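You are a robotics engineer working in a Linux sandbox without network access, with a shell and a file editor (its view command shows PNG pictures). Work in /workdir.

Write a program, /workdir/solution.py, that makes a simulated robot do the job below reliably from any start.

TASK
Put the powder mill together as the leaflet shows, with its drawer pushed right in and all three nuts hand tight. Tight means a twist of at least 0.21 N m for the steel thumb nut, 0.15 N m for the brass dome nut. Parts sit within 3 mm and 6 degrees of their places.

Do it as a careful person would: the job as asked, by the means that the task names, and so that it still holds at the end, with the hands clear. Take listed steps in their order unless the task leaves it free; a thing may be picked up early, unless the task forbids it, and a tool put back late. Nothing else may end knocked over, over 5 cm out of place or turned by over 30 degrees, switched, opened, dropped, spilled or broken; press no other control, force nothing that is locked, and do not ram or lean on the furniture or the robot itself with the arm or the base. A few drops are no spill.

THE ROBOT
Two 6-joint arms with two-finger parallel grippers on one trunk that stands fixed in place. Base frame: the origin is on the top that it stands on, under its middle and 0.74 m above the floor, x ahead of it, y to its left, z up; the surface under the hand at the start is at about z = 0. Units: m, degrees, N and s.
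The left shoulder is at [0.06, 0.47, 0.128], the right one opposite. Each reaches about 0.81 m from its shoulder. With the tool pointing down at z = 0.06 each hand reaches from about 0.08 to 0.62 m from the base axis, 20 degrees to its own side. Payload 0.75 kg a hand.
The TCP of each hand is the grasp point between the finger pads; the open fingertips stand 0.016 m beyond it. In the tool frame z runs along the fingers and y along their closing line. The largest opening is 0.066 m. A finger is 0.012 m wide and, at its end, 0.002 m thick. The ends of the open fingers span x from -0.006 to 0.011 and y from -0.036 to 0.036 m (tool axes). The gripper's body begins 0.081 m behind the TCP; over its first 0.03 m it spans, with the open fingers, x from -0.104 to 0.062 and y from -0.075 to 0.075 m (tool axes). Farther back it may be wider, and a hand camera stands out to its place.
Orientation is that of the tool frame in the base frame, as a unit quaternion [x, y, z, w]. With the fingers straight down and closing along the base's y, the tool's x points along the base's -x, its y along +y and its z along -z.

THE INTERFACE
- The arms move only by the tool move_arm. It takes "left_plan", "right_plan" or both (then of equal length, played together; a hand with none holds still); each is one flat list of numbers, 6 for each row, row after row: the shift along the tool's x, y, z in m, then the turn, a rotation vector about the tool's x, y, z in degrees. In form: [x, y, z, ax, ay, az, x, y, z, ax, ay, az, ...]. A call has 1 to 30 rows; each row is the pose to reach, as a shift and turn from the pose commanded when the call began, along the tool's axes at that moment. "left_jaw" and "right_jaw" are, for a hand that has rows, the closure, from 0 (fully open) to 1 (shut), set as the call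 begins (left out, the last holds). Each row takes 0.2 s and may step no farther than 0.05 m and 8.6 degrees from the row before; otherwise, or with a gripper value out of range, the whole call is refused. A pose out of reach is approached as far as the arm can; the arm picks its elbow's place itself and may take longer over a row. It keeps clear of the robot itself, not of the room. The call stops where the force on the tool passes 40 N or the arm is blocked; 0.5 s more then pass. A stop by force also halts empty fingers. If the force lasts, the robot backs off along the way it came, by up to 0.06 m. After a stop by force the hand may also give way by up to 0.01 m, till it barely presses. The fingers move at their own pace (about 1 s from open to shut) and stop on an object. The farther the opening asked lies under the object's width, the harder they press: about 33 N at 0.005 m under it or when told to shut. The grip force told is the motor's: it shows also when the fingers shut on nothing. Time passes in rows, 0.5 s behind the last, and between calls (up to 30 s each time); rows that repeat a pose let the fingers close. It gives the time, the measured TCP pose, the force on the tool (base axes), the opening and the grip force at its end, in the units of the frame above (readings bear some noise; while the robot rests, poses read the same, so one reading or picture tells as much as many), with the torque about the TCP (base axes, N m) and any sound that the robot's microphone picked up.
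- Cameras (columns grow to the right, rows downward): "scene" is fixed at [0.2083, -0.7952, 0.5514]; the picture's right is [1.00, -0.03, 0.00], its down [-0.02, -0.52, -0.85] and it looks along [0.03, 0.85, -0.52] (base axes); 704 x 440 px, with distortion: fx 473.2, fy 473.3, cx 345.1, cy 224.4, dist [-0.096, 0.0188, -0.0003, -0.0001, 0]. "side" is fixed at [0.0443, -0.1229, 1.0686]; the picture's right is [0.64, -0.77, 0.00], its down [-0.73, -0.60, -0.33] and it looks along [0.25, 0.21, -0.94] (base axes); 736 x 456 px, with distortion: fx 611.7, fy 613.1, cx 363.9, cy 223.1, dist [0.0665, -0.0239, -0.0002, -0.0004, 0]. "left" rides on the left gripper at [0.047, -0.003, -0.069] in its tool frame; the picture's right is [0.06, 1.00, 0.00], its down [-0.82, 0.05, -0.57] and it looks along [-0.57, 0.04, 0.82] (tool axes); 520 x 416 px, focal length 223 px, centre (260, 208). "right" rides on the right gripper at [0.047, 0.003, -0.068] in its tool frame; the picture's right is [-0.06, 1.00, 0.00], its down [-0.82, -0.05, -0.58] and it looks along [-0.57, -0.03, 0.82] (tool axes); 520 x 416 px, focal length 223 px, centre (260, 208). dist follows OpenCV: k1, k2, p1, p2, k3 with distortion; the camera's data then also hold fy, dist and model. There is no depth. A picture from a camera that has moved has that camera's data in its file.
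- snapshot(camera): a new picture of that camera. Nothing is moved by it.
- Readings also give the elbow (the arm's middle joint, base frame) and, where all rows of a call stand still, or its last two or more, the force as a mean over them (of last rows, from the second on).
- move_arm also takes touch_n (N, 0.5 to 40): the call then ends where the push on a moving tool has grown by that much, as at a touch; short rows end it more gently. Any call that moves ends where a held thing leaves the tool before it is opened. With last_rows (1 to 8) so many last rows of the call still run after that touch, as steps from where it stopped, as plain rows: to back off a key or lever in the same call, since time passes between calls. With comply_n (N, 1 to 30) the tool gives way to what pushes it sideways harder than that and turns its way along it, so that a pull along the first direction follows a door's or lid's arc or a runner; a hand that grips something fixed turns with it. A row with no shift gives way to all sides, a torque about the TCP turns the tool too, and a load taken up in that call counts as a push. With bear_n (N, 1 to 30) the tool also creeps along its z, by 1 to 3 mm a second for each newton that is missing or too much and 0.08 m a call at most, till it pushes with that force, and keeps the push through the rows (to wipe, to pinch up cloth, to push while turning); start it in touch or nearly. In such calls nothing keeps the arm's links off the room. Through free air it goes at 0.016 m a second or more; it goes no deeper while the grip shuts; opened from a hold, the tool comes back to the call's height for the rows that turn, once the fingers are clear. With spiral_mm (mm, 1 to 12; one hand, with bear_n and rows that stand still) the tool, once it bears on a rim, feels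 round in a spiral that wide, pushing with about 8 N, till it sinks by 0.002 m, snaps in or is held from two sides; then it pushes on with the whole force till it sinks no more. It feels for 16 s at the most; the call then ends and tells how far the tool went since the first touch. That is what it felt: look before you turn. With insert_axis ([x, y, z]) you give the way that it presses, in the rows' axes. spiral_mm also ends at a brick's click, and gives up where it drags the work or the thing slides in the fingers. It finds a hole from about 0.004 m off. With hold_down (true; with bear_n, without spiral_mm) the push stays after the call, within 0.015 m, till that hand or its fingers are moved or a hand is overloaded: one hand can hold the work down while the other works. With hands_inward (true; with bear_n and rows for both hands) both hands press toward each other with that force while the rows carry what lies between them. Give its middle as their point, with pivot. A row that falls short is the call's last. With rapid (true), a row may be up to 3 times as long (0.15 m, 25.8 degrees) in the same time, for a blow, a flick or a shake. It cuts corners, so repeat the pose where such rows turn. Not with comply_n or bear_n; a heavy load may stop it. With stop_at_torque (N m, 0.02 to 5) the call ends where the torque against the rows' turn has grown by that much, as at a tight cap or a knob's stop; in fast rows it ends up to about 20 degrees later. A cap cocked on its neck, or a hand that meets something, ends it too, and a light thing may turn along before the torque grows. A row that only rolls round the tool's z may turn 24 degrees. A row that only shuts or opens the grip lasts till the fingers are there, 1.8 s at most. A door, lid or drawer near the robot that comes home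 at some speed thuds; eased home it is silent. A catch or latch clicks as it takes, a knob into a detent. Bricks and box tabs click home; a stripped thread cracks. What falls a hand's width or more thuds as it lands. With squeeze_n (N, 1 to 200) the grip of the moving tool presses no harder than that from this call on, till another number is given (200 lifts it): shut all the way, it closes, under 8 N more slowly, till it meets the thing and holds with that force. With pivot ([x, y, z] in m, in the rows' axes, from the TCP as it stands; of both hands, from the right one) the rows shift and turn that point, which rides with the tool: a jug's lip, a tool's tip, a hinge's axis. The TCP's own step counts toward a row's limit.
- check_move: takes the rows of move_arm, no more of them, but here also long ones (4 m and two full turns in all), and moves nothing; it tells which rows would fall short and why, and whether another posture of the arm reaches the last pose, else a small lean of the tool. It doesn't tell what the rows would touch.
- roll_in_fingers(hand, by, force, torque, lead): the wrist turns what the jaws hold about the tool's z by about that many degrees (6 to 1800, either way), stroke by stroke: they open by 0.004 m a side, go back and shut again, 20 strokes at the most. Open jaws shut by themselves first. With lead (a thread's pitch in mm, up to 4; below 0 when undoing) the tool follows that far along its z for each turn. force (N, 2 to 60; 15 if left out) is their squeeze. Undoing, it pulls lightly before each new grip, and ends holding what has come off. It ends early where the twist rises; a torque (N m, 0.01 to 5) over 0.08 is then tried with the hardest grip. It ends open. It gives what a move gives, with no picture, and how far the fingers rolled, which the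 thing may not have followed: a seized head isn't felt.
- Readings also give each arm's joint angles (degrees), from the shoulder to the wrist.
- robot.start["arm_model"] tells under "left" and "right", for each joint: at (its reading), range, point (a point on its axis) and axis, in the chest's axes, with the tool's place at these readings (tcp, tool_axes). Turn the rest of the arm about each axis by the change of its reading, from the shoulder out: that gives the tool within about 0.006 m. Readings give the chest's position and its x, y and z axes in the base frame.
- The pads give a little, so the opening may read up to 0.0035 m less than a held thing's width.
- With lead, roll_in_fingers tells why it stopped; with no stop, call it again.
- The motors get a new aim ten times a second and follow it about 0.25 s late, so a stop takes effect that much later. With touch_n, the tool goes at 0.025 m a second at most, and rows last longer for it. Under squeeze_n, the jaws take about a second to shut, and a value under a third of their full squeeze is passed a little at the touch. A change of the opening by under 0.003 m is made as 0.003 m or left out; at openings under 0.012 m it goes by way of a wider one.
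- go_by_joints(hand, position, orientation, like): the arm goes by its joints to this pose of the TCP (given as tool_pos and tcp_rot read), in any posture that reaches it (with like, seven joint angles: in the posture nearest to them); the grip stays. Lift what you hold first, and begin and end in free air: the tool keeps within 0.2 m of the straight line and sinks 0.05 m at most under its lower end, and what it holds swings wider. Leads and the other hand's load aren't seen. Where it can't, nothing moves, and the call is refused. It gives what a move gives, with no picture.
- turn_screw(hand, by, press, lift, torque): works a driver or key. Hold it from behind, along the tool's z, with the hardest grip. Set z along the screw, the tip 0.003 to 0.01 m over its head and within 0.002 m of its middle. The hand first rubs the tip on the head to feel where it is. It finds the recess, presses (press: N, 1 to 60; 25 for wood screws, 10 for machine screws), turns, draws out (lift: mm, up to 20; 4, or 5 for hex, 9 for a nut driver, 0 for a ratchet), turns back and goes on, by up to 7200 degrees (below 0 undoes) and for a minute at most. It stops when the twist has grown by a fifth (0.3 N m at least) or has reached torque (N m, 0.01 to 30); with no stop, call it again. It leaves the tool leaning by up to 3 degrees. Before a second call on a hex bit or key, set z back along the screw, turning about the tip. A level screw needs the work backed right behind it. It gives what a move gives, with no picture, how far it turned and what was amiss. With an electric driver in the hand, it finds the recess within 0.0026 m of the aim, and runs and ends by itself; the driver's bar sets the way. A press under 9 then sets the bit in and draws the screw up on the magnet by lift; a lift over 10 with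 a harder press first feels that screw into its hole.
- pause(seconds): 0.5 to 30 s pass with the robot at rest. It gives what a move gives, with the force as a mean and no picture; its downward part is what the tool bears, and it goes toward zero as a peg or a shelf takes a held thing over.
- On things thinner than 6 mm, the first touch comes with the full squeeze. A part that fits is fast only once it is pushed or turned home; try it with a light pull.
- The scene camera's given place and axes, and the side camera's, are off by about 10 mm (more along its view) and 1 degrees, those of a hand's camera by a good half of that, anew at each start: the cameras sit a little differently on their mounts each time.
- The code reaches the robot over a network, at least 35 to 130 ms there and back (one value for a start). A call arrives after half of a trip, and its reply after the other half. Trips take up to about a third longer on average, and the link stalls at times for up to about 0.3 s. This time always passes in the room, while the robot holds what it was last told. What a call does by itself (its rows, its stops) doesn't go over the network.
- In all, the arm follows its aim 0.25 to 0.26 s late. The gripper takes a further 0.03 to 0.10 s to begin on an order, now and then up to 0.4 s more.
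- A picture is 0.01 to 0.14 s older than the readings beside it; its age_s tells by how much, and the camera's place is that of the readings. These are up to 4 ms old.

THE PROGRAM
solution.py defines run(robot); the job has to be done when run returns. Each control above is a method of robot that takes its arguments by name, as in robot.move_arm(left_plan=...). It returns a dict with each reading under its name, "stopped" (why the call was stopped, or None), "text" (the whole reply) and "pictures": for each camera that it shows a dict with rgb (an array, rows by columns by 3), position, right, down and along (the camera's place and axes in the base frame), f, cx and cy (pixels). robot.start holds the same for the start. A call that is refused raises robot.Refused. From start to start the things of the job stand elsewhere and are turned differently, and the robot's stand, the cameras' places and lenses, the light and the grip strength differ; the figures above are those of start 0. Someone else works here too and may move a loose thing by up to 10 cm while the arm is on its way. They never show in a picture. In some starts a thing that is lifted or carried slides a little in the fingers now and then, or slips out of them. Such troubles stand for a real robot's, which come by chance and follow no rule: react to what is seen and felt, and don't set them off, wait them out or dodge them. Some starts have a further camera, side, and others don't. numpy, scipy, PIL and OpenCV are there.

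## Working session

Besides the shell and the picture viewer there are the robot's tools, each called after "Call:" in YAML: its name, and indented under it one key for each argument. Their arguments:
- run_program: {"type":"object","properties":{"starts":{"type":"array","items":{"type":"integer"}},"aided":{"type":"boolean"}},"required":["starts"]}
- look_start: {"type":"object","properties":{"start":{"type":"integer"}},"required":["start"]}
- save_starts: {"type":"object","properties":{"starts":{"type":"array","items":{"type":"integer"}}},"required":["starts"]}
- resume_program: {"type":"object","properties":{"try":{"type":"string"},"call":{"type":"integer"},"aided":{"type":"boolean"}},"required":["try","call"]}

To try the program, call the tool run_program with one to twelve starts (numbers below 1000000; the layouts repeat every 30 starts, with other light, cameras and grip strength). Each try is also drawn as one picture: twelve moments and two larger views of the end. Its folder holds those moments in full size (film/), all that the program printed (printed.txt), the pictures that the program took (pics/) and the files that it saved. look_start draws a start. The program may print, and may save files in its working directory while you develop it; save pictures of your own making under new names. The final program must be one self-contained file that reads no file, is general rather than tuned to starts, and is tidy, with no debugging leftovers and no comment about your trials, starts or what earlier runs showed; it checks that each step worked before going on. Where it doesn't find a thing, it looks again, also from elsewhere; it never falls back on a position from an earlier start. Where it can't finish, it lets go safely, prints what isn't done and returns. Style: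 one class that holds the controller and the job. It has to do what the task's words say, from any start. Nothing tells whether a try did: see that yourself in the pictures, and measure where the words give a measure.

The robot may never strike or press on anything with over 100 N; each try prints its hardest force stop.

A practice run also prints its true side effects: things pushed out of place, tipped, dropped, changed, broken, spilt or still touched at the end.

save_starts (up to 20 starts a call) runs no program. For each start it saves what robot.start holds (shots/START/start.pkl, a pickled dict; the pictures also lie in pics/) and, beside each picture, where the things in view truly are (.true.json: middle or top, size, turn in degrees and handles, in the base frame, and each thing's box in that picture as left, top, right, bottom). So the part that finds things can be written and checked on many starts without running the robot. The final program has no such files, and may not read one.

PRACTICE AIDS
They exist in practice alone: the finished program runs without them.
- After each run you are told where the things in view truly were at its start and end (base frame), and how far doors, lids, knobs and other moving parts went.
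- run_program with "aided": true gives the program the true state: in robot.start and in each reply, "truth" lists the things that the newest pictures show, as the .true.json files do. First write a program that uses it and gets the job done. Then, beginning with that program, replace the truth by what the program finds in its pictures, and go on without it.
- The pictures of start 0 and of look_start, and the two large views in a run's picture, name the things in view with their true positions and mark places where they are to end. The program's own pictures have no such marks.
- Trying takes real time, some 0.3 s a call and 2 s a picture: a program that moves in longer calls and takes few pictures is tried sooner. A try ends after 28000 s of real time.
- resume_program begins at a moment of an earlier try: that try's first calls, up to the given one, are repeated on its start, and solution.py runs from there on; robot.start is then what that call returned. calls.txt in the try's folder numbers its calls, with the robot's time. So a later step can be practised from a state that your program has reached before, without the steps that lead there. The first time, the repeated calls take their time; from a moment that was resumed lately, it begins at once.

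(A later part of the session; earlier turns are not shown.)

Call:
run_program:
  starts: [55,56,57,59,43,60,61,62,63,64,66,71]
  aided: true

```text
start 55: the program ran to its end; ended at 1148 s after 896 calls; force stops 0; side effects: none; picture: runs/033_start55/film.png
truly, at the start (base frame, m): powder drawer middle [0.207, 0.06, 0.017], turned -85.0 degrees; ring burr middle [0.314, 0.347, 0.011], turned -80.0 degrees; burr spindle middle [0.363, 0.235, 0.078], turned -91.0 degrees; brass hopper middle [0.428, 0.001, 0.027], turned 65.0 degrees; green bridge bar middle [0.415, -0.256, 0.006], turned 97.0 degrees; cream spacer collar middle [0.381, -0.426, 0.009], turned -77.0 degrees; red crank middle [0.126, -0.117, 0.022], turned -38.0 degrees; steel thumb nut middle [0.245, -0.156, 0.007], turned 9.0 degrees; steel thumb nut middle [0.423, -0.117, 0.007], turned 72.0 degrees; brass dome nut middle [0.267, -0.368, 0.011], turned -27.0 degrees; mill leaflet middle [0.605, -0.035, 0.133], turned -91.0 degrees; red spring clip middle [0.256, 0.407, 0.016], turned -84.0 degrees; red spring clip middle [0.351, 0.405, 0.016], turned -96.0 degrees
truly, at the end (base frame, m): powder drawer middle [0.302, -0.038, 0.025], turned -91.0 degrees; ring burr middle [0.32, -0.04, 0.073], turned 132.0 degrees; burr spindle middle [0.319, -0.039, 0.12], turned 147.0 degrees; brass hopper middle [0.32, -0.04, 0.097], turned 28.0 degrees; green bridge bar middle [0.32, -0.038, 0.136], turned 89.0 degrees; cream spacer collar middle [0.319, -0.039, 0.151], turned -46.0 degrees; red crank middle [0.287, -0.058, 0.182], turned -150.0 degrees; steel thumb nut middle [0.319, -0.091, 0.149], turned -57.0 degrees; steel thumb nut middle [0.32, 0.013, 0.149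], turned -19.0 degrees; brass dome nut middle [0.319, -0.039, 0.189], turned 87.0 degrees; pale mould half middle [0.313, 0.496, 0.023], turned 4.0 degrees; red spring clip middle [0.256, 0.407, 0.016], turned -84.0 degrees; red spring clip middle [0.351, 0.405, 0.016], turned -96.0 degrees; mould leaflet middle [0.568, 0.667, 0.133], turned -91.0 degrees
#447 put in the thumb nut 2: the thumb nut 2 slipped out of the fingers
calls 896 steps 18 wall 1918 cpu 101 {'go_by_joints': (11, 17), 'snapshot': (230, 162), 'move_arm': (655, 1512)}

start 56: the program ran to its end; ended at 973 s after 702 calls; force stops 0; side effects: none; picture: runs/033_start56/film.png
truly, at the start (base frame, m): powder drawer middle [0.153, -0.115, 0.017], turned 99.0 degrees; ring burr middle [0.436, 0.081, 0.011], turned 139.0 degrees; burr spindle middle [0.341, 0.112, 0.078], turned -81.0 degrees; brass hopper middle [0.281, -0.028, 0.027], turned 72.0 degrees; green bridge bar middle [0.184, -0.314, 0.006], turned 65.0 degrees; cream spacer collar middle [0.375, -0.382, 0.009], turned 1.0 degrees; red crank middle [0.474, -0.147, 0.022], turned -55.0 degrees; steel thumb nut middle [0.268, -0.264, 0.007], turned 149.0 degrees; steel thumb nut middle [0.283, -0.35, 0.007], turned -117.0 degrees; brass dome nut middle [0.488, -0.514, 0.011], turned -108.0 degrees; mould leaflet middle [0.466, 0.573, 0.133], turned -81.0 degrees; pale mould half middle [0.245, 0.359, 0.023], turned 14.0 degrees; red spring clip middle [0.298, 0.277, 0.016], turned -86.0 degrees; red spring clip middle [0.204, 0.261, 0.016], turned -74.0 degrees; dark mould half middle [0.187, 0.705, 0.023], turned 5.0 degrees; piercing pin middle [0.232, 0.808, 0.042], turned -81.0 degrees
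truly, at the end (base frame, m): powder drawer middle [0.329, -0.168, 0.025], turned -81.0 degrees; ring burr middle [0.347, -0.166, 0.073], turned 69.0 degrees; burr spindle middle [0.346, -0.166, 0.12], turned 153.0 degrees; brass hopper middle [0.346, -0.166, 0.097], turned 72.0 degrees; green bridge bar middle [0.347, -0.166, 0.136], turned 99.0 degrees; cream spacer collar middle [0.346, -0.166, 0.151], turned 36.0 degrees; red crank middle [0.316, -0.19, 0.182], turned -142.0 degrees; steel thumb nut middle [0.338, -0.115, 0.149], turned -71.0 degrees; steel thumb nut middle [0.355, -0.217, 0.149], turned -50.0 degrees; brass dome nut middle [0.346, -0.167, 0.189], turned -173.0 degrees; mould leaflet middle [0.466, 0.573, 0.133], turned -81.0 degrees; pale mould half middle [0.245, 0.359, 0.023], turned 14.0 degrees; red spring clip middle [0.298, 0.277, 0.016], turned -86.0 degrees; red spring clip middle [0.204, 0.261, 0.016], turned -74.0 degrees; dark mould half middle [0.187, 0.705, 0.023], turned 5.0 degrees; piercing pin middle [0.232, 0.808, 0.042], turned -81.0 degrees
calls 702 steps 18 wall 1690 cpu 74 {'go_by_joints': (11, 17), 'snapshot': (151, 84), 'move_arm': (540, 1407)}

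start 57: the program ran to its end; ended at 1113 s after 840 calls; force stops 0; side effects: none; picture: runs/033_start57/film.png
truly, at the start (base frame, m): powder drawer middle [0.197, 0.171, 0.017], turned -84.0 degrees; ring burr middle [0.208, -0.048, 0.011], turned 20.0 degrees; burr spindle middle [0.384, 0.287, 0.078], turned -90.0 degrees; brass hopper middle [0.438, 0.089, 0.027], turned -127.0 degrees; green bridge bar middle [0.378, -0.322, 0.006], turned 21.0 degrees; cream spacer collar middle [0.217, -0.308, 0.009], turned -132.0 degrees; red crank middle [0.394, -0.137, 0.022], turned -178.0 degrees; steel thumb nut middle [0.223, 0.033, 0.007], turned 101.0 degrees; steel thumb nut middle [0.188, -0.196, 0.007], turned -46.0 degrees; brass dome nut middle [0.483, -0.202, 0.011], turned 8.0 degrees; mill leaflet middle [0.624, 0.041, 0.133], turned -89.0 degrees
truly, at the end (base frame, m): powder drawer middle [0.325, 0.013, 0.025], turned -91.0 degrees; ring burr middle [0.343, 0.013, 0.073], turned 39.0 degrees; burr spindle middle [0.342, 0.013, 0.12], turned -125.0 degrees; brass hopper middle [0.343, 0.012, 0.097], turned -165.0 degrees; green bridge bar middle [0.343, 0.013, 0.136], turned -91.0 degrees; cream spacer collar middle [0.342, 0.013, 0.151], turned 74.0 degrees; red crank middle [0.32, -0.019, 0.181], turned -125.0 degrees; steel thumb nut middle [0.342, 0.065, 0.149], turned -154.0 degrees; steel thumb nut middle [0.342, -0.039, 0.149], turned -60.0 degrees; brass dome nut middle [0.359, 0.009, 0.098], turned -100.0 degrees; mill leaflet middle [0.624, 0.041, 0.133], turned -89.0 degrees
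#744 tighten the dome nut: the fingers missed the dome nut
#764 tighten the dome nut: the fingers missed the dome nut
#783 tighten the dome nut: the fingers missed the dome nut
#799 tighten the dome nut: the fingers missed the dome nut
#816 tighten the dome nut: the fingers missed the dome nut
#834 tighten the dome nut: the fingers missed the dome nut
calls 840 steps 15 wall 1567 cpu 109 {'go_by_joints': (22, 30), 'snapshot': (187, 111), 'move_arm': (631, 1190)}

start 59: the program ran to its end; ended at 897 s after 617 calls; force stops 0; side effects: none; picture: runs/033_start59/film.png
truly, at the start (base frame, m): powder drawer middle [0.114, -0.094, 0.017], turned -121.0 degrees; ring burr middle [0.209, -0.26, 0.011], turned 38.0 degrees; burr spindle middle [0.316, 0.106, 0.078], turned -78.0 degrees; brass hopper middle [0.338, 0.013, 0.027], turned 154.0 degrees; green bridge bar middle [0.273, -0.432, 0.006], turned -37.0 degrees; cream spacer collar middle [0.412, -0.178, 0.009], turned 119.0 degrees; red crank middle [0.452, -0.52, 0.022], turned 108.0 degrees; steel thumb nut middle [0.414, -0.299, 0.007], turned 89.0 degrees; steel thumb nut middle [0.316, -0.327, 0.007], turned -58.0 degrees; brass dome nut middle [0.476, -0.374, 0.011], turned -150.0 degrees; mould leaflet middle [0.417, 0.574, 0.133], turned -78.0 degrees; pale mould half middle [0.207, 0.349, 0.023], turned 17.0 degrees; red spring clip middle [0.265, 0.269, 0.016], turned -83.0 degrees; red spring clip middle [0.172, 0.249, 0.016], turned -71.0 degrees; dark mould half middle [0.131, 0.691, 0.023], turned 8.0 degrees
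truly, at the end (base frame, m): powder drawer middle [0.319, -0.173, 0.025], turned -78.0 degrees; ring burr middle [0.337, -0.171, 0.073], turned 42.0 degrees; burr spindle middle [0.336, -0.171, 0.12], turned 158.0 degrees; brass hopper middle [0.337, -0.171, 0.097], turned 143.0 degrees; green bridge bar middle [0.336, -0.17, 0.136], turned 102.0 degrees; cream spacer collar middle [0.336, -0.17, 0.151], turned -35.0 degrees; red crank middle [0.308, -0.197, 0.182], turned -137.0 degrees; steel thumb nut middle [0.347, -0.222, 0.149], turned 146.0 degrees; steel thumb nut middle [0.325, -0.12, 0.149], turned 86.0 degrees; brass dome nut middle [0.336, -0.171, 0.189], turned -145.0 degrees; mould leaflet middle [0.417, 0.574, 0.133], turned -78.0 degrees; pale mould half middle [0.207, 0.349, 0.023], turned 17.0 degrees; red spring clip middle [0.265, 0.269, 0.016], turned -83.0 degrees; red spring clip middle [0.172, 0.249, 0.016], turned -71.0 degrees; dark mould half middle [0.131, 0.691, 0.023], turned 8.0 degrees; piercing pin middle [0.171, 0.796, 0.042], turned -78.0 degrees
calls 617 steps 18 wall 1601 cpu 68 {'go_by_joints': (9, 19), 'snapshot': (137, 87), 'move_arm': (471, 1306)}

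start 43: the program ran to its end; ended at 1019 s after 753 calls; force stops 0; side effects: none; picture: runs/033_start43/film.png
truly, at the start (base frame, m): powder drawer middle [0.117, 0.146, 0.017], turned -139.0 degrees; ring burr middle [0.294, 0.326, 0.011], turned -37.0 degrees; burr spindle middle [0.372, 0.207, 0.078], turned -98.0 degrees; brass hopper middle [0.316, 0.062, 0.027], turned 132.0 degrees; green bridge bar middle [0.203, -0.213, 0.006], turned 176.0 degrees; cream spacer collar middle [0.196, -0.371, 0.009], turned -119.0 degrees; red crank middle [0.119, -0.004, 0.022], turned -120.0 degrees; steel thumb nut middle [0.334, -0.202, 0.007], turned -42.0 degrees; steel thumb nut middle [0.337, -0.277, 0.007], turned -12.0 degrees; brass dome nut middle [0.443, -0.377, 0.011], turned -155.0 degrees; mill leaflet middle [0.547, -0.007, 0.133], turned -102.0 degrees; red spring clip middle [0.287, 0.391, 0.016], turned -91.0 degrees; red spring clip middle [0.381, 0.378, 0.016], turned -103.0 degrees
truly, at the end (base frame, m): powder drawer middle [0.277, -0.056, 0.025], turned -98.0 degrees; ring burr middle [0.293, -0.06, 0.073], turned 124.0 degrees; burr spindle middle [0.293, -0.059, 0.12], turned -43.0 degrees; brass hopper middle [0.293, -0.06, 0.097], turned -156.0 degrees; green bridge bar middle [0.293, -0.059, 0.136], turned -98.0 degrees; cream spacer collar middle [0.293, -0.059, 0.151], turned -97.0 degrees; red crank middle [0.258, -0.073, 0.182], turned -158.0 degrees; steel thumb nut middle [0.301, -0.008, 0.149], turned 141.0 degrees; steel thumb nut middle [0.286, -0.111, 0.149], turned -4.0 degrees; brass dome nut middle [0.293, -0.059, 0.189], turned -74.0 degrees; pale mould half middle [0.355, 0.473, 0.023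], turned -3.0 degrees; red spring clip middle [0.287, 0.391, 0.016], turned -91.0 degrees; red spring clip middle [0.381, 0.378, 0.016], turned -103.0 degrees; mould leaflet middle [0.63, 0.61, 0.133], turned -98.0 degrees; dark mould half middle [0.403, 0.82, 0.023], turned -12.0 degrees
calls 753 steps 18 wall 1800 cpu 72 {'go_by_joints': (10, 18), 'snapshot': (155, 85), 'move_arm': (588, 1499)}

start 60: the program ran to its end; ended at 1037 s after 758 calls; force stops 0; side effects: none; picture: runs/033_start60/film.png
truly, at the start (base frame, m): powder drawer middle [0.162, 0.164, 0.017], turned -67.0 degrees; ring burr middle [0.215, 0.397, 0.011], turned -87.0 degrees; burr spindle middle [0.369, 0.305, 0.078], turned -87.0 degrees; brass hopper middle [0.49, 0.28, 0.027], turned 84.0 degrees; green bridge bar middle [0.398, -0.161, 0.006], turned -102.0 degrees; cream spacer collar middle [0.322, -0.353, 0.009], turned -107.0 degrees; red crank middle [0.315, 0.138, 0.022], turned -165.0 degrees; steel thumb nut middle [0.305, -0.085, 0.007], turned 132.0 degrees; steel thumb nut middle [0.228, -0.226, 0.007], turned -22.0 degrees; brass dome nut middle [0.351, -0.272, 0.011], turned 101.0 degrees; mill leaflet middle [0.573, -0.001, 0.133], turned -89.0 degrees; red spring clip middle [0.25, 0.469, 0.016], turned -80.0 degrees; red spring clip middle [0.345, 0.474, 0.016], turned -92.0 degrees
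truly, at the end (base frame, m): powder drawer middle [0.326, 0.026, 0.025], turned -86.0 degrees; ring burr middle [0.343, 0.028, 0.073], turned -100.0 degrees; burr spindle middle [0.343, 0.028, 0.12], turned -32.0 degrees; brass hopper middle [0.343, 0.028, 0.097], turned -176.0 degrees; green bridge bar middle [0.344, 0.029, 0.136], turned -87.0 degrees; cream spacer collar middle [0.344, 0.028, 0.151], turned 82.0 degrees; red crank middle [0.311, 0.008, 0.183], turned -147.0 degrees; steel thumb nut middle [0.346, -0.024, 0.149], turned 18.0 degrees; steel thumb nut middle [0.34, 0.08, 0.149], turned 179.0 degrees; brass dome nut middle [0.343, 0.028, 0.189], turned 23.0 degrees; red spring clip middle [0.345, 0.474, 0.016], turned -92.0 degrees; red spring clip middle [0.25, 0.469, 0.016], turned -80.0 degrees; pale mould half middle [0.301, 0.561, 0.023], turned 8.0 degrees; mould leaflet middle [0.544, 0.749, 0.133], turned -87.0 degrees
calls 758 steps 18 wall 1708 cpu 70 {'go_by_joints': (10, 16), 'snapshot': (145, 84), 'move_arm': (603, 1408)}

start 61: the program ran to its end; ended at 1412 s after 1084 calls; force stops 3, the hardest at 55 N; side effects: none; picture: runs/033_start61/film.png
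truly, at the start (base frame, m): powder drawer middle [0.23, 0.203, 0.017], turned -166.0 degrees; ring burr middle [0.147, 0.329, 0.011], turned -178.0 degrees; burr spindle middle [0.391, 0.265, 0.078], turned -94.0 degrees; brass hopper middle [0.403, 0.132, 0.027], turned -104.0 degrees; green bridge bar middle [0.408, -0.153, 0.006], turned 67.0 degrees; cream spacer collar middle [0.44, -0.301, 0.009], turned -155.0 degrees; red crank middle [0.157, 0.042, 0.022], turned -139.0 degrees; steel thumb nut middle [0.164, -0.071, 0.007], turned 82.0 degrees; steel thumb nut middle [0.248, -0.172, 0.007], turned -59.0 degrees; brass dome nut middle [0.472, -0.151, 0.011], turned -82.0 degrees; mill leaflet middle [0.61, -0.105, 0.133], turned -94.0 degrees; red spring clip middle [0.293, 0.442, 0.016], turned -87.0 degrees; red spring clip middle [0.388, 0.436, 0.016], turned -99.0 degrees
truly, at the end (base frame, m): powder drawer middle [0.315, -0.006, 0.025], turned -93.0 degrees; ring burr middle [0.333, -0.007, 0.073], turned 178.0 degrees; burr spindle middle [0.333, -0.006, 0.12], turned -39.0 degrees; brass hopper middle [0.333, -0.008, 0.097], turned -15.0 degrees; green bridge bar middle [0.333, -0.006, 0.136], turned 86.0 degrees; cream spacer collar middle [0.333, -0.006, 0.151], turned -119.0 degrees; red crank middle [0.299, -0.023, 0.183], turned -153.0 degrees; steel thumb nut middle [0.329, -0.058, 0.149], turned 53.0 degrees; steel thumb nut middle [0.336, 0.046, 0.149], turned 180.0 degrees; brass dome nut middle [0.333, -0.006, 0.189], turned -88.0 degrees; red spring clip middle [0.293, 0.442, 0.016], turned -87.0 degrees; pale mould half middle [0.355, 0.528, 0.023], turned 1.0 degrees; red spring clip middle [0.388, 0.436, 0.016], turned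 -99.0 degrees; mould leaflet middle [0.619, 0.686, 0.133], turned -94.0 degrees
#837 put in the crank: the crank does not go down
calls 1084 steps 18 wall 2359 cpu 107 {'go_by_joints': (14, 20), 'snapshot': (233, 148), 'move_arm': (837, 1965)}

start 62: the program ran to its end; ended at 1161 s after 849 calls; force stops 0; side effects: none; picture: runs/033_start62/film.png
truly, at the start (base frame, m): powder drawer middle [0.134, -0.028, 0.017], turned -61.0 degrees; ring burr middle [0.322, 0.041, 0.011], turned -147.0 degrees; burr spindle middle [0.347, 0.176, 0.078], turned -86.0 degrees; brass hopper middle [0.44, 0.283, 0.027], turned -1.0 degrees; green bridge bar middle [0.207, -0.223, 0.006], turned -48.0 degrees; cream spacer collar middle [0.15, -0.13, 0.009], turned -96.0 degrees; red crank middle [0.415, -0.108, 0.022], turned -105.0 degrees; steel thumb nut middle [0.287, -0.193, 0.007], turned 0.0 degrees; steel thumb nut middle [0.323, -0.239, 0.007], turned 173.0 degrees; brass dome nut middle [0.4, -0.298, 0.011], turned 16.0 degrees; mill leaflet middle [0.603, -0.105, 0.133], turned -87.0 degrees; red spring clip middle [0.224, 0.337, 0.016], turned -79.0 degrees; red spring clip middle [0.319, 0.345, 0.016], turned -91.0 degrees
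truly, at the end (base frame, m): powder drawer middle [0.311, -0.102, 0.025], turned -86.0 degrees; ring burr middle [0.328, -0.101, 0.073], turned 82.0 degrees; burr spindle middle [0.327, -0.102, 0.121], turned 31.0 degrees; brass hopper middle [0.328, -0.102, 0.097], turned 141.0 degrees; green bridge bar middle [0.327, -0.101, 0.136], turned -86.0 degrees; cream spacer collar middle [0.327, -0.102, 0.151], turned -140.0 degrees; red crank middle [0.295, -0.125, 0.182], turned -144.0 degrees; steel thumb nut middle [0.324, -0.049, 0.149], turned -2.0 degrees; steel thumb nut middle [0.332, -0.153, 0.149], turned -92.0 degrees; brass dome nut middle [0.326, -0.103, 0.19], turned -24.0 degrees; pale mould half middle [0.273, 0.431, 0.023], turned 9.0 degrees; red spring clip middle [0.319, 0.345, 0.016], turned -91.0 degrees; red spring clip middle [0.224, 0.337, 0.016], turned -79.0 degrees; mould leaflet middle [0.512, 0.625, 0.133], turned -86.0 degrees; dark mould half middle [0.246, 0.781, 0.023], turned 0.0 degrees
#205 put in the spindle: the spindle slipped out of the fingers
#331 put in the bridge bar: the bridge bar slipped out of the fingers
calls 849 steps 18 wall 1913 cpu 108 {'go_by_joints': (15, 20), 'snapshot': (198, 110), 'move_arm': (636, 1570)}

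start 63: the program ran to its end; ended at 1027 s after 680 calls; force stops 1, the hardest at 40 N; side effects: none; picture: runs/033_start63/film.png
truly, at the start (base frame, m): powder drawer middle [0.261, 0.203, 0.017], turned 86.0 degrees; ring burr middle [0.134, 0.069, 0.011], turned 157.0 degrees; burr spindle middle [0.387, 0.267, 0.078], turned -103.0 degrees; brass hopper middle [0.391, 0.17, 0.027], turned 1.0 degrees; green bridge bar middle [0.108, -0.282, 0.006], turned -171.0 degrees; cream spacer collar middle [0.134, -0.062, 0.009], turned -133.0 degrees; red crank middle [0.304, -0.135, 0.022], turned 88.0 degrees; steel thumb nut middle [0.207, -0.111, 0.007], turned 10.0 degrees; steel thumb nut middle [0.242, -0.207, 0.007], turned -23.0 degrees; brass dome nut middle [0.119, -0.195, 0.011], turned 35.0 degrees; mill leaflet middle [0.559, -0.055, 0.133], turned -103.0 degrees; red spring clip middle [0.318, 0.457, 0.016], turned -96.0 degrees; red spring clip middle [0.41, 0.436, 0.016], turned -108.0 degrees
truly, at the end (base frame, m): powder drawer middle [0.27, 0.012, 0.025], turned -103.0 degrees; ring burr middle [0.287, 0.007, 0.073], turned 148.0 degrees; burr spindle middle [0.286, 0.008, 0.12], turned -167.0 degrees; brass hopper middle [0.287, 0.007, 0.097], turned 150.0 degrees; green bridge bar middle [0.287, 0.008, 0.136], turned 77.0 degrees; cream spacer collar middle [0.287, 0.008, 0.151], turned -165.0 degrees; red crank middle [0.25, -0.003, 0.182], turned -162.0 degrees; steel thumb nut middle [0.275, -0.043, 0.149], turned -125.0 degrees; steel thumb nut middle [0.298, 0.058, 0.149], turned 172.0 degrees; brass dome nut middle [0.286, 0.008, 0.189], turned -81.0 degrees; red spring clip middle [0.318, 0.457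, 0.016], turned -96.0 degrees; pale mould half middle [0.392, 0.532, 0.023], turned -8.0 degrees; red spring clip middle [0.41, 0.436, 0.016], turned -108.0 degrees
#583 tighten the dome nut: the left arm fell short: stopped in row 1 (left hand): the force on the tool passed its limit at 40 
calls 680 steps 18 wall 1653 cpu 71 {'go_by_joints': (10, 17), 'snapshot': (147, 97), 'move_arm': (523, 1340)}

start 64: the program ran to its end; ended at 1017 s after 721 calls; force stops 0; side effects: none; picture: runs/033_start64/film.png
truly, at the start (base frame, m): powder drawer middle [0.207, 0.162, 0.017], turned 30.0 degrees; ring burr middle [0.438, 0.362, 0.011], turned -87.0 degrees; burr spindle middle [0.391, 0.262, 0.078], turned -95.0 degrees; brass hopper middle [0.393, 0.131, 0.027], turned 73.0 degrees; green bridge bar middle [0.153, -0.18, 0.006], turned 99.0 degrees; cream spacer collar middle [0.447, -0.114, 0.009], turned 175.0 degrees; red crank middle [0.255, -0.206, 0.022], turned 80.0 degrees; steel thumb nut middle [0.201, -0.002, 0.007], turned 141.0 degrees; steel thumb nut middle [0.364, -0.128, 0.007], turned 104.0 degrees; brass dome nut middle [0.35, -0.184, 0.011], turned -71.0 degrees; mill leaflet middle [0.614, -0.01, 0.133], turned -95.0 degrees; red spring clip middle [0.297, 0.442, 0.016], turned -88.0 degrees
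truly, at the end (base frame, m): powder drawer middle [0.309, -0.005, 0.025], turned -95.0 degrees; ring burr middle [0.326, -0.008, 0.073], turned -123.0 degrees; burr spindle middle [0.326, -0.007, 0.12], turned 21.0 degrees; brass hopper middle [0.327, -0.009, 0.097], turned 172.0 degrees; green bridge bar middle [0.326, -0.007, 0.136], turned 84.0 degrees; cream spacer collar middle [0.326, -0.008, 0.151], turned 150.0 degrees; red crank middle [0.291, -0.024, 0.182], turned -155.0 degrees; steel thumb nut middle [0.321, -0.059, 0.149], turned 22.0 degrees; steel thumb nut middle [0.33, 0.044, 0.149], turned 53.0 degrees; brass dome nut middle [0.325, -0.008, 0.189], turned 44.0 degrees; red spring clip middle [0.297, 0.442, 0.016], turned -88.0 degrees; pale mould half middle [0.361, 0.526, 0.023], turned 0.0 degrees; red spring clip middle [0.392, 0.433, 0.016], turned -100.0 degrees; mould leaflet middle [0.629, 0.677, 0.133], turned -95.0 degrees
calls 721 steps 18 wall 1723 cpu 73 {'go_by_joints': (11, 23), 'snapshot': (152, 91), 'move_arm': (558, 1421)}

start 66: the program ran to its end; ended at 1745 s after 1194 calls; force stops 0; side effects: none; picture: runs/033_start66/film.png
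truly, at the start (base frame, m): powder drawer middle [0.175, 0.016, 0.017], turned 149.0 degrees; ring burr middle [0.253, 0.278, 0.011], turned 131.0 degrees; burr spindle middle [0.339, 0.18, 0.078], turned -89.0 degrees; brass hopper middle [0.379, 0.06, 0.027], turned -54.0 degrees; green bridge bar middle [0.097, -0.258, 0.006], turned 78.0 degrees; cream spacer collar middle [0.158, -0.124, 0.009], turned -73.0 degrees; red crank middle [0.344, -0.205, 0.022], turned 170.0 degrees; steel thumb nut middle [0.195, -0.273, 0.007], turned 152.0 degrees; steel thumb nut middle [0.435, -0.223, 0.007], turned -156.0 degrees; brass dome nut middle [0.341, -0.383, 0.011], turned 138.0 degrees; mill leaflet middle [0.583, -0.09, 0.133], turned -89.0 degrees; red spring clip middle [0.32, 0.35, 0.016], turned -94.0 degrees; red spring clip middle [0.225, 0.348, 0.016], turned -82.0 degrees
truly, at the end (base frame, m): powder drawer middle [0.288, -0.095, 0.025], turned -89.0 degrees; ring burr middle [0.305, -0.096, 0.073], turned -74.0 degrees; burr spindle middle [0.304, -0.096, 0.12], turned 85.0 degrees; brass hopper middle [0.305, -0.097, 0.097], turned 21.0 degrees; green bridge bar middle [0.305, -0.096, 0.136], turned 91.0 degrees; cream spacer collar middle [0.304, -0.096, 0.151], turned -125.0 degrees; red crank middle [0.271, -0.116, 0.182], turned -149.0 degrees; steel thumb nut middle [0.304, -0.044, 0.149], turned 100.0 degrees; steel thumb nut middle [0.306, -0.148, 0.149], turned 97.0 degrees; brass dome nut middle [0.304, -0.097, 0.189], turned 52.0 degrees; pale mould half middle [0.279, 0.439, 0.023], turned 6.0 degrees; red spring clip middle [0.32, 0.35, 0.016], turned -94.0 degrees; red spring clip middle [0.225, 0.348, 0.016], turned -82.0 degrees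; mould leaflet middle [0.528, 0.619, 0.133], turned -89.0 degrees; dark mould half middle [0.271, 0.789, 0.023], turned -3.0 degrees
#538 tighten the thumb nut 1: the thumb nut 1 does not get tight
#984 tighten the dome nut: the dome nut does not get tight
#1087 tighten the dome nut: the dome nut does not get tight
calls 1194 steps 18 wall 3094 cpu 92 {'go_by_joints': (39, 63), 'snapshot': (204, 118), 'move_arm': (951, 2710)}

start 71: the program ran to its end; ended at 958 s after 639 calls; force stops 0; side effects: none; picture: runs/033_start71/film.png
truly, at the start (base frame, m): powder drawer middle [0.181, 0.117, 0.017], turned -2.0 degrees; ring burr middle [0.166, 0.292, 0.011], turned -97.0 degrees; burr spindle middle [0.39, 0.231, 0.078], turned -103.0 degrees; brass hopper middle [0.337, 0.094, 0.027], turned -113.0 degrees; green bridge bar middle [0.142, -0.176, 0.006], turned -127.0 degrees; cream spacer collar middle [0.353, -0.09, 0.009], turned 164.0 degrees; red crank middle [0.419, -0.06, 0.022], turned -113.0 degrees; steel thumb nut middle [0.384, -0.157, 0.007], turned 65.0 degrees; steel thumb nut middle [0.287, -0.161, 0.007], turned -49.0 degrees; brass dome nut middle [0.271, -0.36, 0.011], turned -1.0 degrees; mill leaflet middle [0.562, -0.088, 0.133], turned -105.0 degrees; red spring clip middle [0.32, 0.422, 0.016], turned -96.0 degrees; red spring clip middle [0.412, 0.401, 0.016], turned -108.0 degrees
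truly, at the end (base frame, m): powder drawer middle [0.273, -0.023, 0.025], turned -103.0 degrees; ring burr middle [0.29, -0.028, 0.073], turned -110.0 degrees; burr spindle middle [0.29, -0.028, 0.12], turned -168.0 degrees; brass hopper middle [0.291, -0.028, 0.097], turned 26.0 degrees; green bridge bar middle [0.29, -0.028, 0.136], turned -103.0 degrees; cream spacer collar middle [0.29, -0.028, 0.151], turned 61.0 degrees; red crank middle [0.253, -0.039, 0.182], turned -163.0 degrees; steel thumb nut middle [0.278, -0.079, 0.149], turned -129.0 degrees; steel thumb nut middle [0.301, 0.023, 0.149], turned -43.0 degrees; brass dome nut middle [0.289, -0.028, 0.189], turned -71.0 degrees; red spring clip middle [0.32, 0.422, 0.016], turned -96.0 degrees; pale mould half middle [0.394, 0.497, 0.023], turned -8.0 degrees; red spring clip middle [0.412, 0.401, 0.016], turned -108.0 degrees; mould leaflet middle [0.679, 0.612, 0.133], turned -103.0 degrees
calls 639 steps 18 wall 1569 cpu 68 {'go_by_joints': (9, 14), 'snapshot': (137, 85), 'move_arm': (493, 1289)}
```

```bash
cd /workdir/runs; sed -n '/===== put in the dome nut/,$p' 033_start57/log.txt | cut -c1-190 | head -70
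```

```text
===== put in the dome nut # 686
 take dome nut right pinch [0. 0. 7.] cost 1.0+1.1+2.4
  #688 fit mill True a=[0.51] d=[ 2.3 -0.9 -2.1 -0.2 -0.2 -0.2]
  #688 fit dome nut True a=[0.83] d=[ 1.3  0.6 -1.   0.1 -0.1 -0. ]
    settle 1 err [0.4 0.8 1. ] rot 0.4 elbow 67
  #690 fit dome nut True a=[0.82] d=[ 0.9 -0.9  1.  -0.1 -0.1  0. ]
    settle 1 err [ 0.9 -0.3  0.1] rot 0.1 elbow 69
  taken w 0.0237 true [ 140. -213.    0.] y7 t0 est [ 142.3 -212.6    0. ] y106 t0.0
  #694 fit dome nut True a=[0.87] d=[ 0.9  0.1  0.5  0.3 -3.3  0. ]
     load true [ 140. -213.   31.] y7 t0 est [ 142.9 -211.6   31.3] y106 t3.4 w 0.0237
  #697 fit dome nut True a=[0.86] d=[ 0.2 -0.   0.4 -0.2 -0.7  0. ]
     load true [ -1.   2. 202.] y156 t3 est [  1.9  -0.4 203.3] y-105 t1.1 w 0.0237
    settle 5 err [ 0.9 -0.5  0. ] rot 0.6 elbow 63
  #703 fit dome nut True a=[0.84] d=[ 0.  -0.   0.1 -0.1 -0.2  0. ]
     load true [ -1.   2. 193.] y156 t4 est [  0.4   0.2 194.8] y-105 t0.6 w 0.0237
  press left -0.1 F [11.0, 20.7, 8.1] off [ 0.1  0.7 -0.1  0.2  0.4  0.2]
  #708 fit dome nut True a=[0.85] d=[-0.4 -0.   0.7 -0.1  0.2  0. ]
     load true [ -1.   1. 185.] y154 t0 est [  0.6   0.1 185.3] y-105 t0.5 w 0.0237
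  let go dome nut w 0.0237
  #711 fit dome nut True a=[0.83] d=[-0.2  0.1  0.7 -0.1  0.3  0. ]
  CONFIRM dome nut true [ -2.   1. 185.] y154 t0 est [  0.   0. 185.] y-105 t0.0
== checkpoint 15 call 711 t=928.4
===== tighten the dome nut # 711
  #714 fit crank True a=[0.72] d=[ 0.  -0.2 -0.   0.1  1.8  1.2]
  CRANK -121.8 true [ -2.6  -0.9 158. ] y-122 t2 est [ -0.2   0.1 160. ] y-122 t1.8
    settle 1 err [-0.  -1.1 -2.7] rot 0.7 elbow 122
    settle 4 err [ 2.6 -1.  -0.7] rot 0.2 elbow 32
    settle 5 err [ 3.3 -0.8 -0.8] rot 0.5 elbow 35
   regrip w 0.0237 true [  3.   1. 190.] y154 t1 est [  0.   0. 185.] y-105 t0.0
    twist 0.03 wound 160 w 0.0237 tcp [  6.9   2.4 205.6]
    settle 5 err [ 2.8  0.7 -0.2] rot 0.4 elbow 36
    settle 5 err [3.8 0.4 2.7] rot 1.2 elbow 33
!! #744 tighten the dome nut: the fingers missed the dome nut
tighten the dome nut: the fingers missed the dome nut
  #754 fit crank True a=[0.78] d=[-0.1 -0.4  0.2 -0.   1.7 -0.3]
  CRANK -123.3 true [ -2.5  -0.6 157. ] y-124 t2 est [ -0.2   0.3 160.1] y-123 t1.7
    settle 1 err [-0.1 -0.7 -1. ] rot 0.3 elbow 122
    settle 4 err [ 0.  -0.2  0.7] rot 0.1 elbow 35
!! #764 tighten the dome nut: the fingers missed the dome nut
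tighten the dome nut: the fingers missed the dome nut
  #773 fit crank True a=[0.73] d=[-0.2 -0.3  0.1  0.   1.7 -0.5]
  CRANK -123.5 true [ -2.5  -0.6 157. ] y-124 t2 est [ -0.1   0.3 160.1] y-123 t1.7
    settle 1 err [ 0.3 -0.2 -0.7] rot 0.2 elbow 121
    settle 4 err [ 0.  -0.3  0.5] rot 0.8 elbow 35
!! #783 tighten the dome nut: the fingers missed the dome nut
tighten the dome nut: the fingers missed the dome nut
  #792 fit crank True a=[0.76] d=[-0.3 -0.1 -0.1 -0.1  1.6 -0.7]
  CRANK -123.7 true [ -2.5  -0.6 157. ] y-124 t2 est [  0.    0.3 159.9] y-124 t1.6
    settle 1 err [-0.9 -0.3 -0.9] rot 0.2 elbow 122
    settle 1 err [0.8 0.1 0.2] rot 0.1 elbow 35
!! #799 tighten the dome nut: the fingers missed the dome nut
tighten the dome nut: the fingers missed the dome nut
  #809 fit crank True a=[0.77] d=[-0.2  0.  -0.3 -0.1  1.6 -0.9]
  CRANK -123.9 true [ -1.9  -0.9 157. ] y-125 t2 est [  0.1   0.2 159.7] y-124 t1.6
    settle 1 err [-0.4  0.5  0.4] rot 0.2 elbow 121
    settle 1 err [ 0.5 -0.4  1.4] rot 0.4 elbow 36
!! #816 tighten the dome nut: the fingers missed the dome nut
tighten the dome nut: the fingers missed the dome nut
  #826 fit crank True a=[0.74] d=[-0.2 -0.   0.1 -0.1  1.6 -1.1]
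  CRANK -124.1 true [ -1.9  -0.9 157. ] y-125 t2 est [  0.1   0.2 160.1] y-124 t1.6
    settle 1 err [0.4 1.  0.4] rot 0.3 elbow 121
    settle 2 err [-0.5  0.1  1.5] rot 0.1 elbow 35
!! #834 tighten the dome nut: the fingers missed the dome nut
tighten the dome nut: the fingers missed the dome nut
===== let go # 834
Not done: tighten the dome nut; turn the crank to its place; clear the hands
!! calls 840 steps 15 wall 1567 cpu 109 {'go_by_joints': (22, 30), 'snapshot': (187, 111), 'move_arm': (631, 1190)}
```

```bash
cd /workdir/runs; sed -n '/===== tighten the thumb nut 1/,/===== put in the collar/p' 033_start66/log.txt | grep -E "twist|DRAWN|regrip|!!|=====" | awk '/twist/{printf "%s@%s ", $2, $4; next} {print}' | cut -c1-220; sed -n '/===== tighten the dome/,$p' 033_start66/log.txt | grep -E "twist|DRAWN|regrip|!!|=====" | awk '/twist/{printf "%s@%s ", $2, $4; next} {print}' | cut -c1-220 | tail -50
```

```text
===== tighten the thumb nut 1 # 355
   regrip w 0.027 true [  1.1  52.6 150. ] y166 t0 est [  0.  52. 149.] y60 t0.0
0.06@159    regrip w 0.027 true [  1.1  51.6 149. ] y-143 t0 est [  0.  52. 148.] y0 t0.0
0.04@159    regrip w 0.027 true [  1.1  51.6 148. ] y-104 t0 est [ -0.   52.  146.9] y-0 t0.0
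0.06@160    regrip w 0.0264 true [  1.1  51.6 146. ] y-60 t0 est [  0.   52.  145.9] y-0 t0.0
0.04@159    regrip w 0.027 true [  1.1  51.6 145. ] y-20 t0 est [  0.   52.  144.8] y0 t0.0
0.06@159    regrip w 0.0266 true [  1.1  51.6 144. ] y22 t0 est [  0.   52.  143.8] y-0 t0.0
0.03@160    regrip w 0.0268 true [  1.1  51.6 143. ] y67 t0 est [  0.   52.  142.8] y-0 t0.0
0.18@159    regrip w 0.0266 true [  1.1  51.6 142. ] y112 t0 est [  0.  52. 142.] y0 t0.0
0.23@-148 0.22@-143 0.23@-138 0.12@-133 0.04@-128 0.10@-122 0.27@-118 0.25@-113 0.22@-108 0.15@-102   DRAWN 0.20 idle 0.06
   regrip w 0.027 true [  1.1  51.6 142. ] y107 t0 est [ -0.  52. 142.] y0 t0.0
0.03@-140 0.04@-135   DRAWN 0.00 idle 0.06
   regrip w 0.027 true [  1.1  51.6 142. ] y106 t0 est [ -0.  52. 142.] y0 t0.0
0.25@-141 0.20@-136 0.16@-131 0.11@-125 0.13@-121 0.26@-116 0.31@-111 0.23@-106   DRAWN 0.23 idle 0.06
   regrip w 0.027 true [  1.1  51.6 142. ] y106 t0 est [ -0.  52. 142.] y0 t0.0
0.25@-141 0.20@-136 0.16@-131 0.10@-125 0.14@-120 0.31@-116 0.24@-111   DRAWN 0.22 idle 0.06
   regrip w 0.027 true [  1.1  51.6 142. ] y105 t0 est [  0.  52. 142.] y-0 t0.0
0.23@-140 0.19@-135 0.13@-130 0.10@-124 0.12@-120 0.27@-116 0.29@-110 0.24@-106   DRAWN 0.22 idle 0.06
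   regrip w 0.027 true [  1.1  51.6 142. ] y104 t0 est [  0.  52. 142.] y0 t0.0
0.24@-139 0.19@-134 0.15@-128 0.09@-123 0.15@-118 0.32@-114 0.22@-109 0.19@-103 0.19@-98   DRAWN 0.22 idle 0.06
   regrip w 0.027 true [  1.1  51.6 142. ] y104 t0 est [  0.  52. 142.] y0 t0.0
0.11@-137 0.07@-131   DRAWN 0.03 idle 0.06
   regrip w 0.0271 true [  1.1  51.6 142. ] y104 t0 est [  0.  52. 142.] y0 t0.0
0.21@-138 0.18@-133 0.11@-127 0.03@-122 0.11@-118 0.31@-113 0.27@-108 0.19@-103 0.16@-98   DRAWN 0.23 idle 0.06
   regrip w 0.0271 true [  1.1  51.6 142. ] y103 t0 est [ -0.  52. 142.] y-0 t0.0
0.27@-138 0.16@-133 0.13@-127 0.05@-122 0.07@-117 0.25@-113 0.28@-108 0.25@-103 0.13@-97   DRAWN 0.22 idle 0.06
!! #538 tighten the thumb nut 1: the thumb nut 1 does not get tight
   regrip w 0.0271 true [  1.1  51.6 142. ] y102 t0 est [ -0.  52. 142.] y-0 t0.0
0.23@-136 0.21@-131 0.12@-125 0.06@-120 0.15@-115 0.27@-111 0.25@-106   DRAWN 0.21 idle 0.05
   regrip w 0.0271 true [  1.1  51.6 142. ] y102 t0 est [ -0.  52. 142.] y-0 t0.0
0.23@-136 0.16@-131 0.13@-126 0.11@-121 0.16@-116 0.32@-111 0.30@-106 0.21@-101 0.16@-96 0.13@-91   DRAWN 0.26 idle 0.05
   regrip w 0.0271 true [  1.1  51.6 142. ] y102 t0 est [ -0.  52. 142.] y-0 t0.0
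0.22@-136 0.19@-130 0.11@-125 0.09@-120 0.13@-115 0.37@-111 0.30@-106 0.22@-101   DRAWN 0.28 idle 0.05
===== tighten the thumb nut 2 # 622
   regrip w 0.0266 true [  1.3 -52.4 149. ] y106 t0 est [ -0. -52. 149.] y-120 t0.0
0.07@160    regrip w 0.027 true [  1.3 -52.4 148. ] y150 t0 est [ -0. -52. 148.] y0 t0.0
0.08@160    regrip w 0.027 true [  1.3 -52.4 147. ] y-170 t0 est [ -0.  -52.  146.9] y0 t0.0
0.05@160    regrip w 0.027 true [  1.3 -52.4 146. ] y-120 t0 est [ -0.  -52.  145.9] y0 t0.0
0.06@159    regrip w 0.027 true [  1.3 -52.4 145. ] y-81 t0 est [ -0.  -52.  144.8] y0 t0.0
0.06@160    regrip w 0.0268 true [  1.3 -52.4 144. ] y-31 t0 est [  0.  -52.  143.8] y0 t0.0
0.05@160    regrip w 0.027 true [  1.3 -52.4 143. ] y2 t0 est [  0.  -52.  142.8] y0 t0.0
0.27@127 0.25@132 0.19@138   DRAWN 0.20 idle 0.06
   regrip w 0.027 true [  1.3 -52.4 142. ] y98 t0 est [  0. -52. 142.] y-0 t0.0
0.33@-142 0.25@-137 0.18@-131 0.07@-126 0.04@-121 0.27@-116 0.32@-112   DRAWN 0.27 idle 0.06
   regrip w 0.027 true [  1.3 -52.4 142. ] y97 t0 est [  0. -52. 142.] y-0 t0.0
0.24@-139 0.26@-134 0.15@-128 0.10@-123 0.19@-118 0.25@-114 0.33@-109   DRAWN 0.24 idle 0.06
===== put in the collar # 697
   regrip w 0.024 true [  0.2  -0.3 179. ] y47 t0 est [ -0.    0.  178.5] y0 t0.0
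0.04@-135 0.09@-126 0.20@-117 0.18@-108 0.15@-99   DRAWN 0.14 idle 0.05
   regrip w 0.0238 true [  1.2  -0.4 179. ] y22 t0 est [  0.   -0.  178.4] y-0 t0.0
0.04@-145 0.18@-136 0.20@-127 0.22@-119 0.28@-110 0.18@-100 0.19@-92   DRAWN 0.20 idle 0.05
   regrip w 0.0241 true [  1.2   0.6 179. ] y-18 t0 est [  0.   -0.  178.4] y-0 t0.0
0.20@-131 0.07@-122 0.24@-114   DRAWN 0.17 idle 0.05
   regrip w 0.0241 true [  1.2   0.6 179. ] y-22 t0 est [  0.    0.  178.4] y-0 t0.0
0.13@-128 0.31@-120 0.22@-110 0.14@-101 0.09@-92 0.29@-83 0.14@-74 0.09@-64 0.20@-56 0.21@-47 0.16@-38 0.07@-29   DRAWN 0.25 idle 0.05
   regrip w 0.0241 true [  1.2   0.6 179. ] y-48 t0 est [  0.   -0.  178.3] y0 t0.0
0.05@-132 0.17@-124 0.15@-115   DRAWN 0.11 idle 0.05
   regrip w 0.0241 true [  0.2  -0.3 178. ] y-57 t1 est [  0.    0.  178.2] y0 t0.0
0.02@-147 0.10@-138 0.23@-129 0.07@-120 0.16@-111   DRAWN 0.14 idle 0.05
   regrip w 0.0238 true [ -0.8  -1.3 178. ] y-60 t1 est [  0.    0.  178.2] y0 t0.0
0.05@-149 0.01@-140 0.16@-131 0.27@-123 0.10@-113 0.13@-104   DRAWN 0.17 idle 0.05
   regrip w 0.0236 true [ -0.8  -1.3 178. ] y-67 t1 est [ -0.   -0.  178.2] y0 t0.0
0.11@-148 0.09@-138 0.20@-130   DRAWN 0.11 idle 0.05
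!! #984 tighten the dome nut: the dome nut does not get tight
   regrip w 0.0237 true [  1.2  -0.4 178. ] y-66 t0 est [  0.   -0.  178.2] y0 t0.0
0.04@160    regrip w 0.0241 true [  1.2  -0.4 179. ] y-26 t0 est [  0.  -0. 178.] y0 t0.0
0.03@160    regrip w 0.0241 true [  1.2  -0.4 179. ] y13 t0 est [  0.  -0. 178.] y-0 t0.0
-0.02@160    regrip w 0.0236 true [  0.2  -1.3 178. ] y55 t0 est [  0.  -0. 178.] y-0 t0.0
0.07@160    regrip w 0.0241 true [  1.2  -0.4 179. ] y94 t0 est [  0.   0. 178.] y-0 t0.0
0.02@160    regrip w 0.0241 true [  0.2  -0.3 179. ] y133 t0 est [  0.  -0. 178.] y-0 t0.0
0.06@160    regrip w 0.024 true [  1.2  -0.4 179. ] y-179 t0 est [  0.  -0. 178.] y0 t0.0
0.06@160    regrip w 0.0241 true [  1.2  -0.4 179. ] y-141 t0 est [  0.   0. 178.] y-0 t0.0
0.03@160    regrip w 0.0237 true [  1.2   0.6 178. ] y-96 t0 est [  0.   0. 178.] y-0 t0.0
0.05@159    regrip w 0.0241 true [  1.2   0.6 178. ] y-55 t0 est [  0.   0. 178.] y0 t0.0
0.03@159    regrip w 0.0241 true [  1.2  -0.4 179. ] y-16 t0 est [  0.   0. 178.] y0 t0.0
-0.01@160    regrip w 0.024 true [  0.2  -0.3 178. ] y31 t0 est [  0.   0. 178.] y0 t0.0
0.03@160    regrip w 0.0241 true [ -0.8  -1.3 178. ] y65 t1 est [  0.   0. 178.] y-0 t0.0
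0.03@160    regrip w 0.024 true [  0.2  -1.3 178. ] y105 t1 est [  0.  -0. 178.] y-0 t0.0
0.03@160    regrip w 0.0241 true [  0.2  -0.3 179. ] y153 t0 est [  0.  -0. 178.] y-0 t0.0
0.05@159    regrip w 0.0241 true [  1.2  -0.4 179. ] y-170 t0 est [ -0.   0. 178.] y-0 t0.0
0.04@159 !! #1087 tighten the dome nut: the dome nut does not get tight
   regrip w 0.0237 true [  1.2  -0.4 179. ] y-128 t0 est [ -0.   0. 178.] y-0 t0.0
0.02@135 0.11@143 0.15@152 0.21@161   DRAWN 0.13 idle 0.05
   regrip w 0.0241 true [  1.2   0.6 179. ] y-45 t0 est [  0.   0. 178.] y0 t0.0
0.04@-72 0.13@-63 0.25@-54   DRAWN 0.14 idle 0.05
   regrip w 0.0241 true [  1.2  -0.4 178. ] y-50 t0 est [  0.   0. 178.] y-0 t0.0
0.13@-130 0.12@-120 0.16@-112   DRAWN 0.10 idle 0.05
   regrip w 0.0241 true [  1.2  -0.4 179. ] y-53 t0 est [  0.   0. 178.] y0 t0.0
0.17@-127 0.10@-118 0.17@-109   DRAWN 0.12 idle 0.05
   regrip w 0.0241 true [  1.2  -0.4 178. ] y-57 t0 est [ -0.   0. 178.] y0 t0.0
0.05@-147 0.12@-138 0.25@-130 0.24@-120 0.17@-111   DRAWN 0.19 idle 0.05
   regrip w 0.024 true [  1.2  -0.4 178. ] y-60 t0 est [ -0.   0. 178.] y-0 t0.0
0.02@-148 0.10@-139 0.19@-130 0.27@-122 0.07@-112   DRAWN 0.18 idle 0.05
===== turn the crank to its place # 1178
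   regrip w 0.0241 true [  1.2  -0.4 179. ] y-65 t0 est [  0.   0. 178.] y0 t0.0
===== clear the hands # 1192
!! calls 1194 steps 18 wall 3094 cpu 92 {'go_by_joints': (39, 63), 'snapshot': (204, 118), 'move_arm': (951, 2710)}
```

```bash
cd /workdir/dev; cat lg3.py; python lg3.py 033_start57 695 745
```

```text
from off import *
for r in pickle.load(open(f'../runs/{sys.argv[1]}/lags.pkl','rb')):
    if int(sys.argv[2])<=r['n']<=int(sys.argv[3]):
        s=SIDES[r['arm']]; f=lambda j:arm_links(s,j)[2][:3,3]*1000
        print(r['n'],r['j1'].round()[[1,2,4]],'want',r['goal']-r['j0'],'got',r['j1']-r['j0'],'lag',(r['aim']-r['j1'])[1:5],'xyz',(f(r['goal'])-f(r['j0'])).round(1),(f(r['j1'])-f(r['j0'])).round(1))
696 [25. 59. 72.] want [ 16.8  -15.24  -6.48  25.62  -9.58 223.06] got [ 16.83 -14.8   -7.21  25.61  -8.91 223.1 ] lag [-0.61 -0.28 -0.04 -0.94] xyz [-143.8  202.1  170.9] [-143.8  202.7  170.5]
698 [24. 63. 69.] want [ 0.14 -1.19  3.77  0.31 -3.59 -0.61] got [ 0.22 -0.72  3.27  0.21 -3.31 -0.7 ] lag [-3.15  0.57  0.21 -0.72] xyz [-2.3  0.3 -8.3] [-2.   1.5 -9.9]
699 [24. 63. 69.] want [-0.   -0.21  0.   -0.12  0.26  0.  ] got [ 0.01 -0.39  0.2  -0.1   0.5  -0.1 ] lag [-2.63 -0.52 -0.07  0.06] xyz [-0.3 -1.2  1.7] [-1.3 -2.4  1.7]
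700 [24. 63. 69.] want [-0.    0.06  0.   -0.05 -0.46  0.  ] got [-0.01 -0.    0.02  0.09 -0.68  0.  ] lag [-0.2  -0.33 -0.06 -0.28] xyz [1.  1.2 0. ] [1.  1.9 0.9]
701 [24. 63. 69.] want [-0.   -0.03  0.   -0.1   0.17  0.  ] got [ 0.    0.02 -0.   -0.4   0.09  0.  ] lag [-1.53 -0.31  0.24  0.32] xyz [-0.  -0.7  0. ] [ 1.  -0.9 -0.4]
702 [24. 63. 69.] want [ 0.01 -0.    0.    0.27  0.1   0.  ] got [-0.   -0.01  0.09 -0.   -0.01  0.  ] lag [-1.5  -0.4   0.39  0.36] xyz [-1.   0.2 -0.1] [-0.1 -0.2 -0.5]
704 [24. 63. 69.] want [0.   0.38 0.   0.06 0.21 0.  ] got [0.02 0.05 0.08 0.01 0.21 0.  ] lag [ 0.07 -0.4   0.1   0.29] xyz [-0.2  0.  -4. ] [-0.6 -0.6 -1.4]
705 [24. 63. 69.] want [ 0.    0.68  0.   -0.    0.03  0.  ] got [-0.01  0.45  0.04 -0.   -0.09  0.  ] lag [-0.03 -0.36  0.11  0.  ] xyz [ 0.4  0.7 -6.6] [ 0.5  0.6 -4.5]
706 [25. 63. 69.] want [0.   0.6  0.   0.03 0.19 0.  ] got [-0.02  0.38  0.01 -0.01  0.22  0.  ] lag [-0.04 -0.32  0.11  0.25] xyz [-0.   0.2 -6.1] [ 0.1 -0.3 -4. ]
707 [23. 66. 66.] want [-0.11 -1.25  3.38  0.61 -3.69 -0.27] got [-0.22 -1.52  2.99  0.7  -3.4  -0.6 ] lag [-2.49  0.59  0.11 -0.74] xyz [-0.6  0.1 -5. ] [ 0.1 -0.3 -0.1]
710 [23. 60. 72.] want [-0.03  0.51 -7.51 -0.34  6.94  0.98] got [-0.05  0.2  -6.89 -0.12  6.61  0.9 ] lag [ 0.06 -1.44 -0.2   0.62] xyz [ 0.6 -0.4 35. ] [-0.5 -1.  34.5]
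```

```bash
cd /workdir/runs/033_start57; ls; sed -n '712,735p' calls.txt | cut -c1-300; ls pics | tail -5; ls pics | wc -l; du -sh .
```

```text
calls.txt
ck_01.pkl
ck_02.pkl
ck_03.pkl
ck_04.pkl
ck_05.pkl
ck_06.pkl
ck_07.pkl
ck_08.pkl
ck_09.pkl
ck_10.pkl
ck_11.pkl
ck_12.pkl
ck_13.pkl
ck_14.pkl
ck_15.pkl
film
film.png
lags.pkl
log.txt
ov
pics
printed.txt
solution.py
712 933.0 s move_arm
713 937.1 s move_arm
714 937.1 s snapshot
715 942.5 s move_arm
716 942.6 s snapshot
717 945.0 s move_arm
718 946.1 s move_arm
719 947.3 s move_arm
720 948.4 s move_arm
721 949.5 s move_arm
722 950.3 s move_arm
723 950.4 s snapshot
724 951.9 s move_arm
725 953.0 s move_arm
726 954.0 s move_arm
727 955.0 s move_arm
728 956.0 s move_arm
729 957.3 s move_arm
730 961.8 s move_arm
731 963.1 s move_arm
732 963.9 s move_arm
733 964.9 s move_arm
734 965.9 s move_arm
735 966.8 s move_arm
880_left.png
882_right.json
882_right.png
885_left.json
885_left.png
382
213M	.
```

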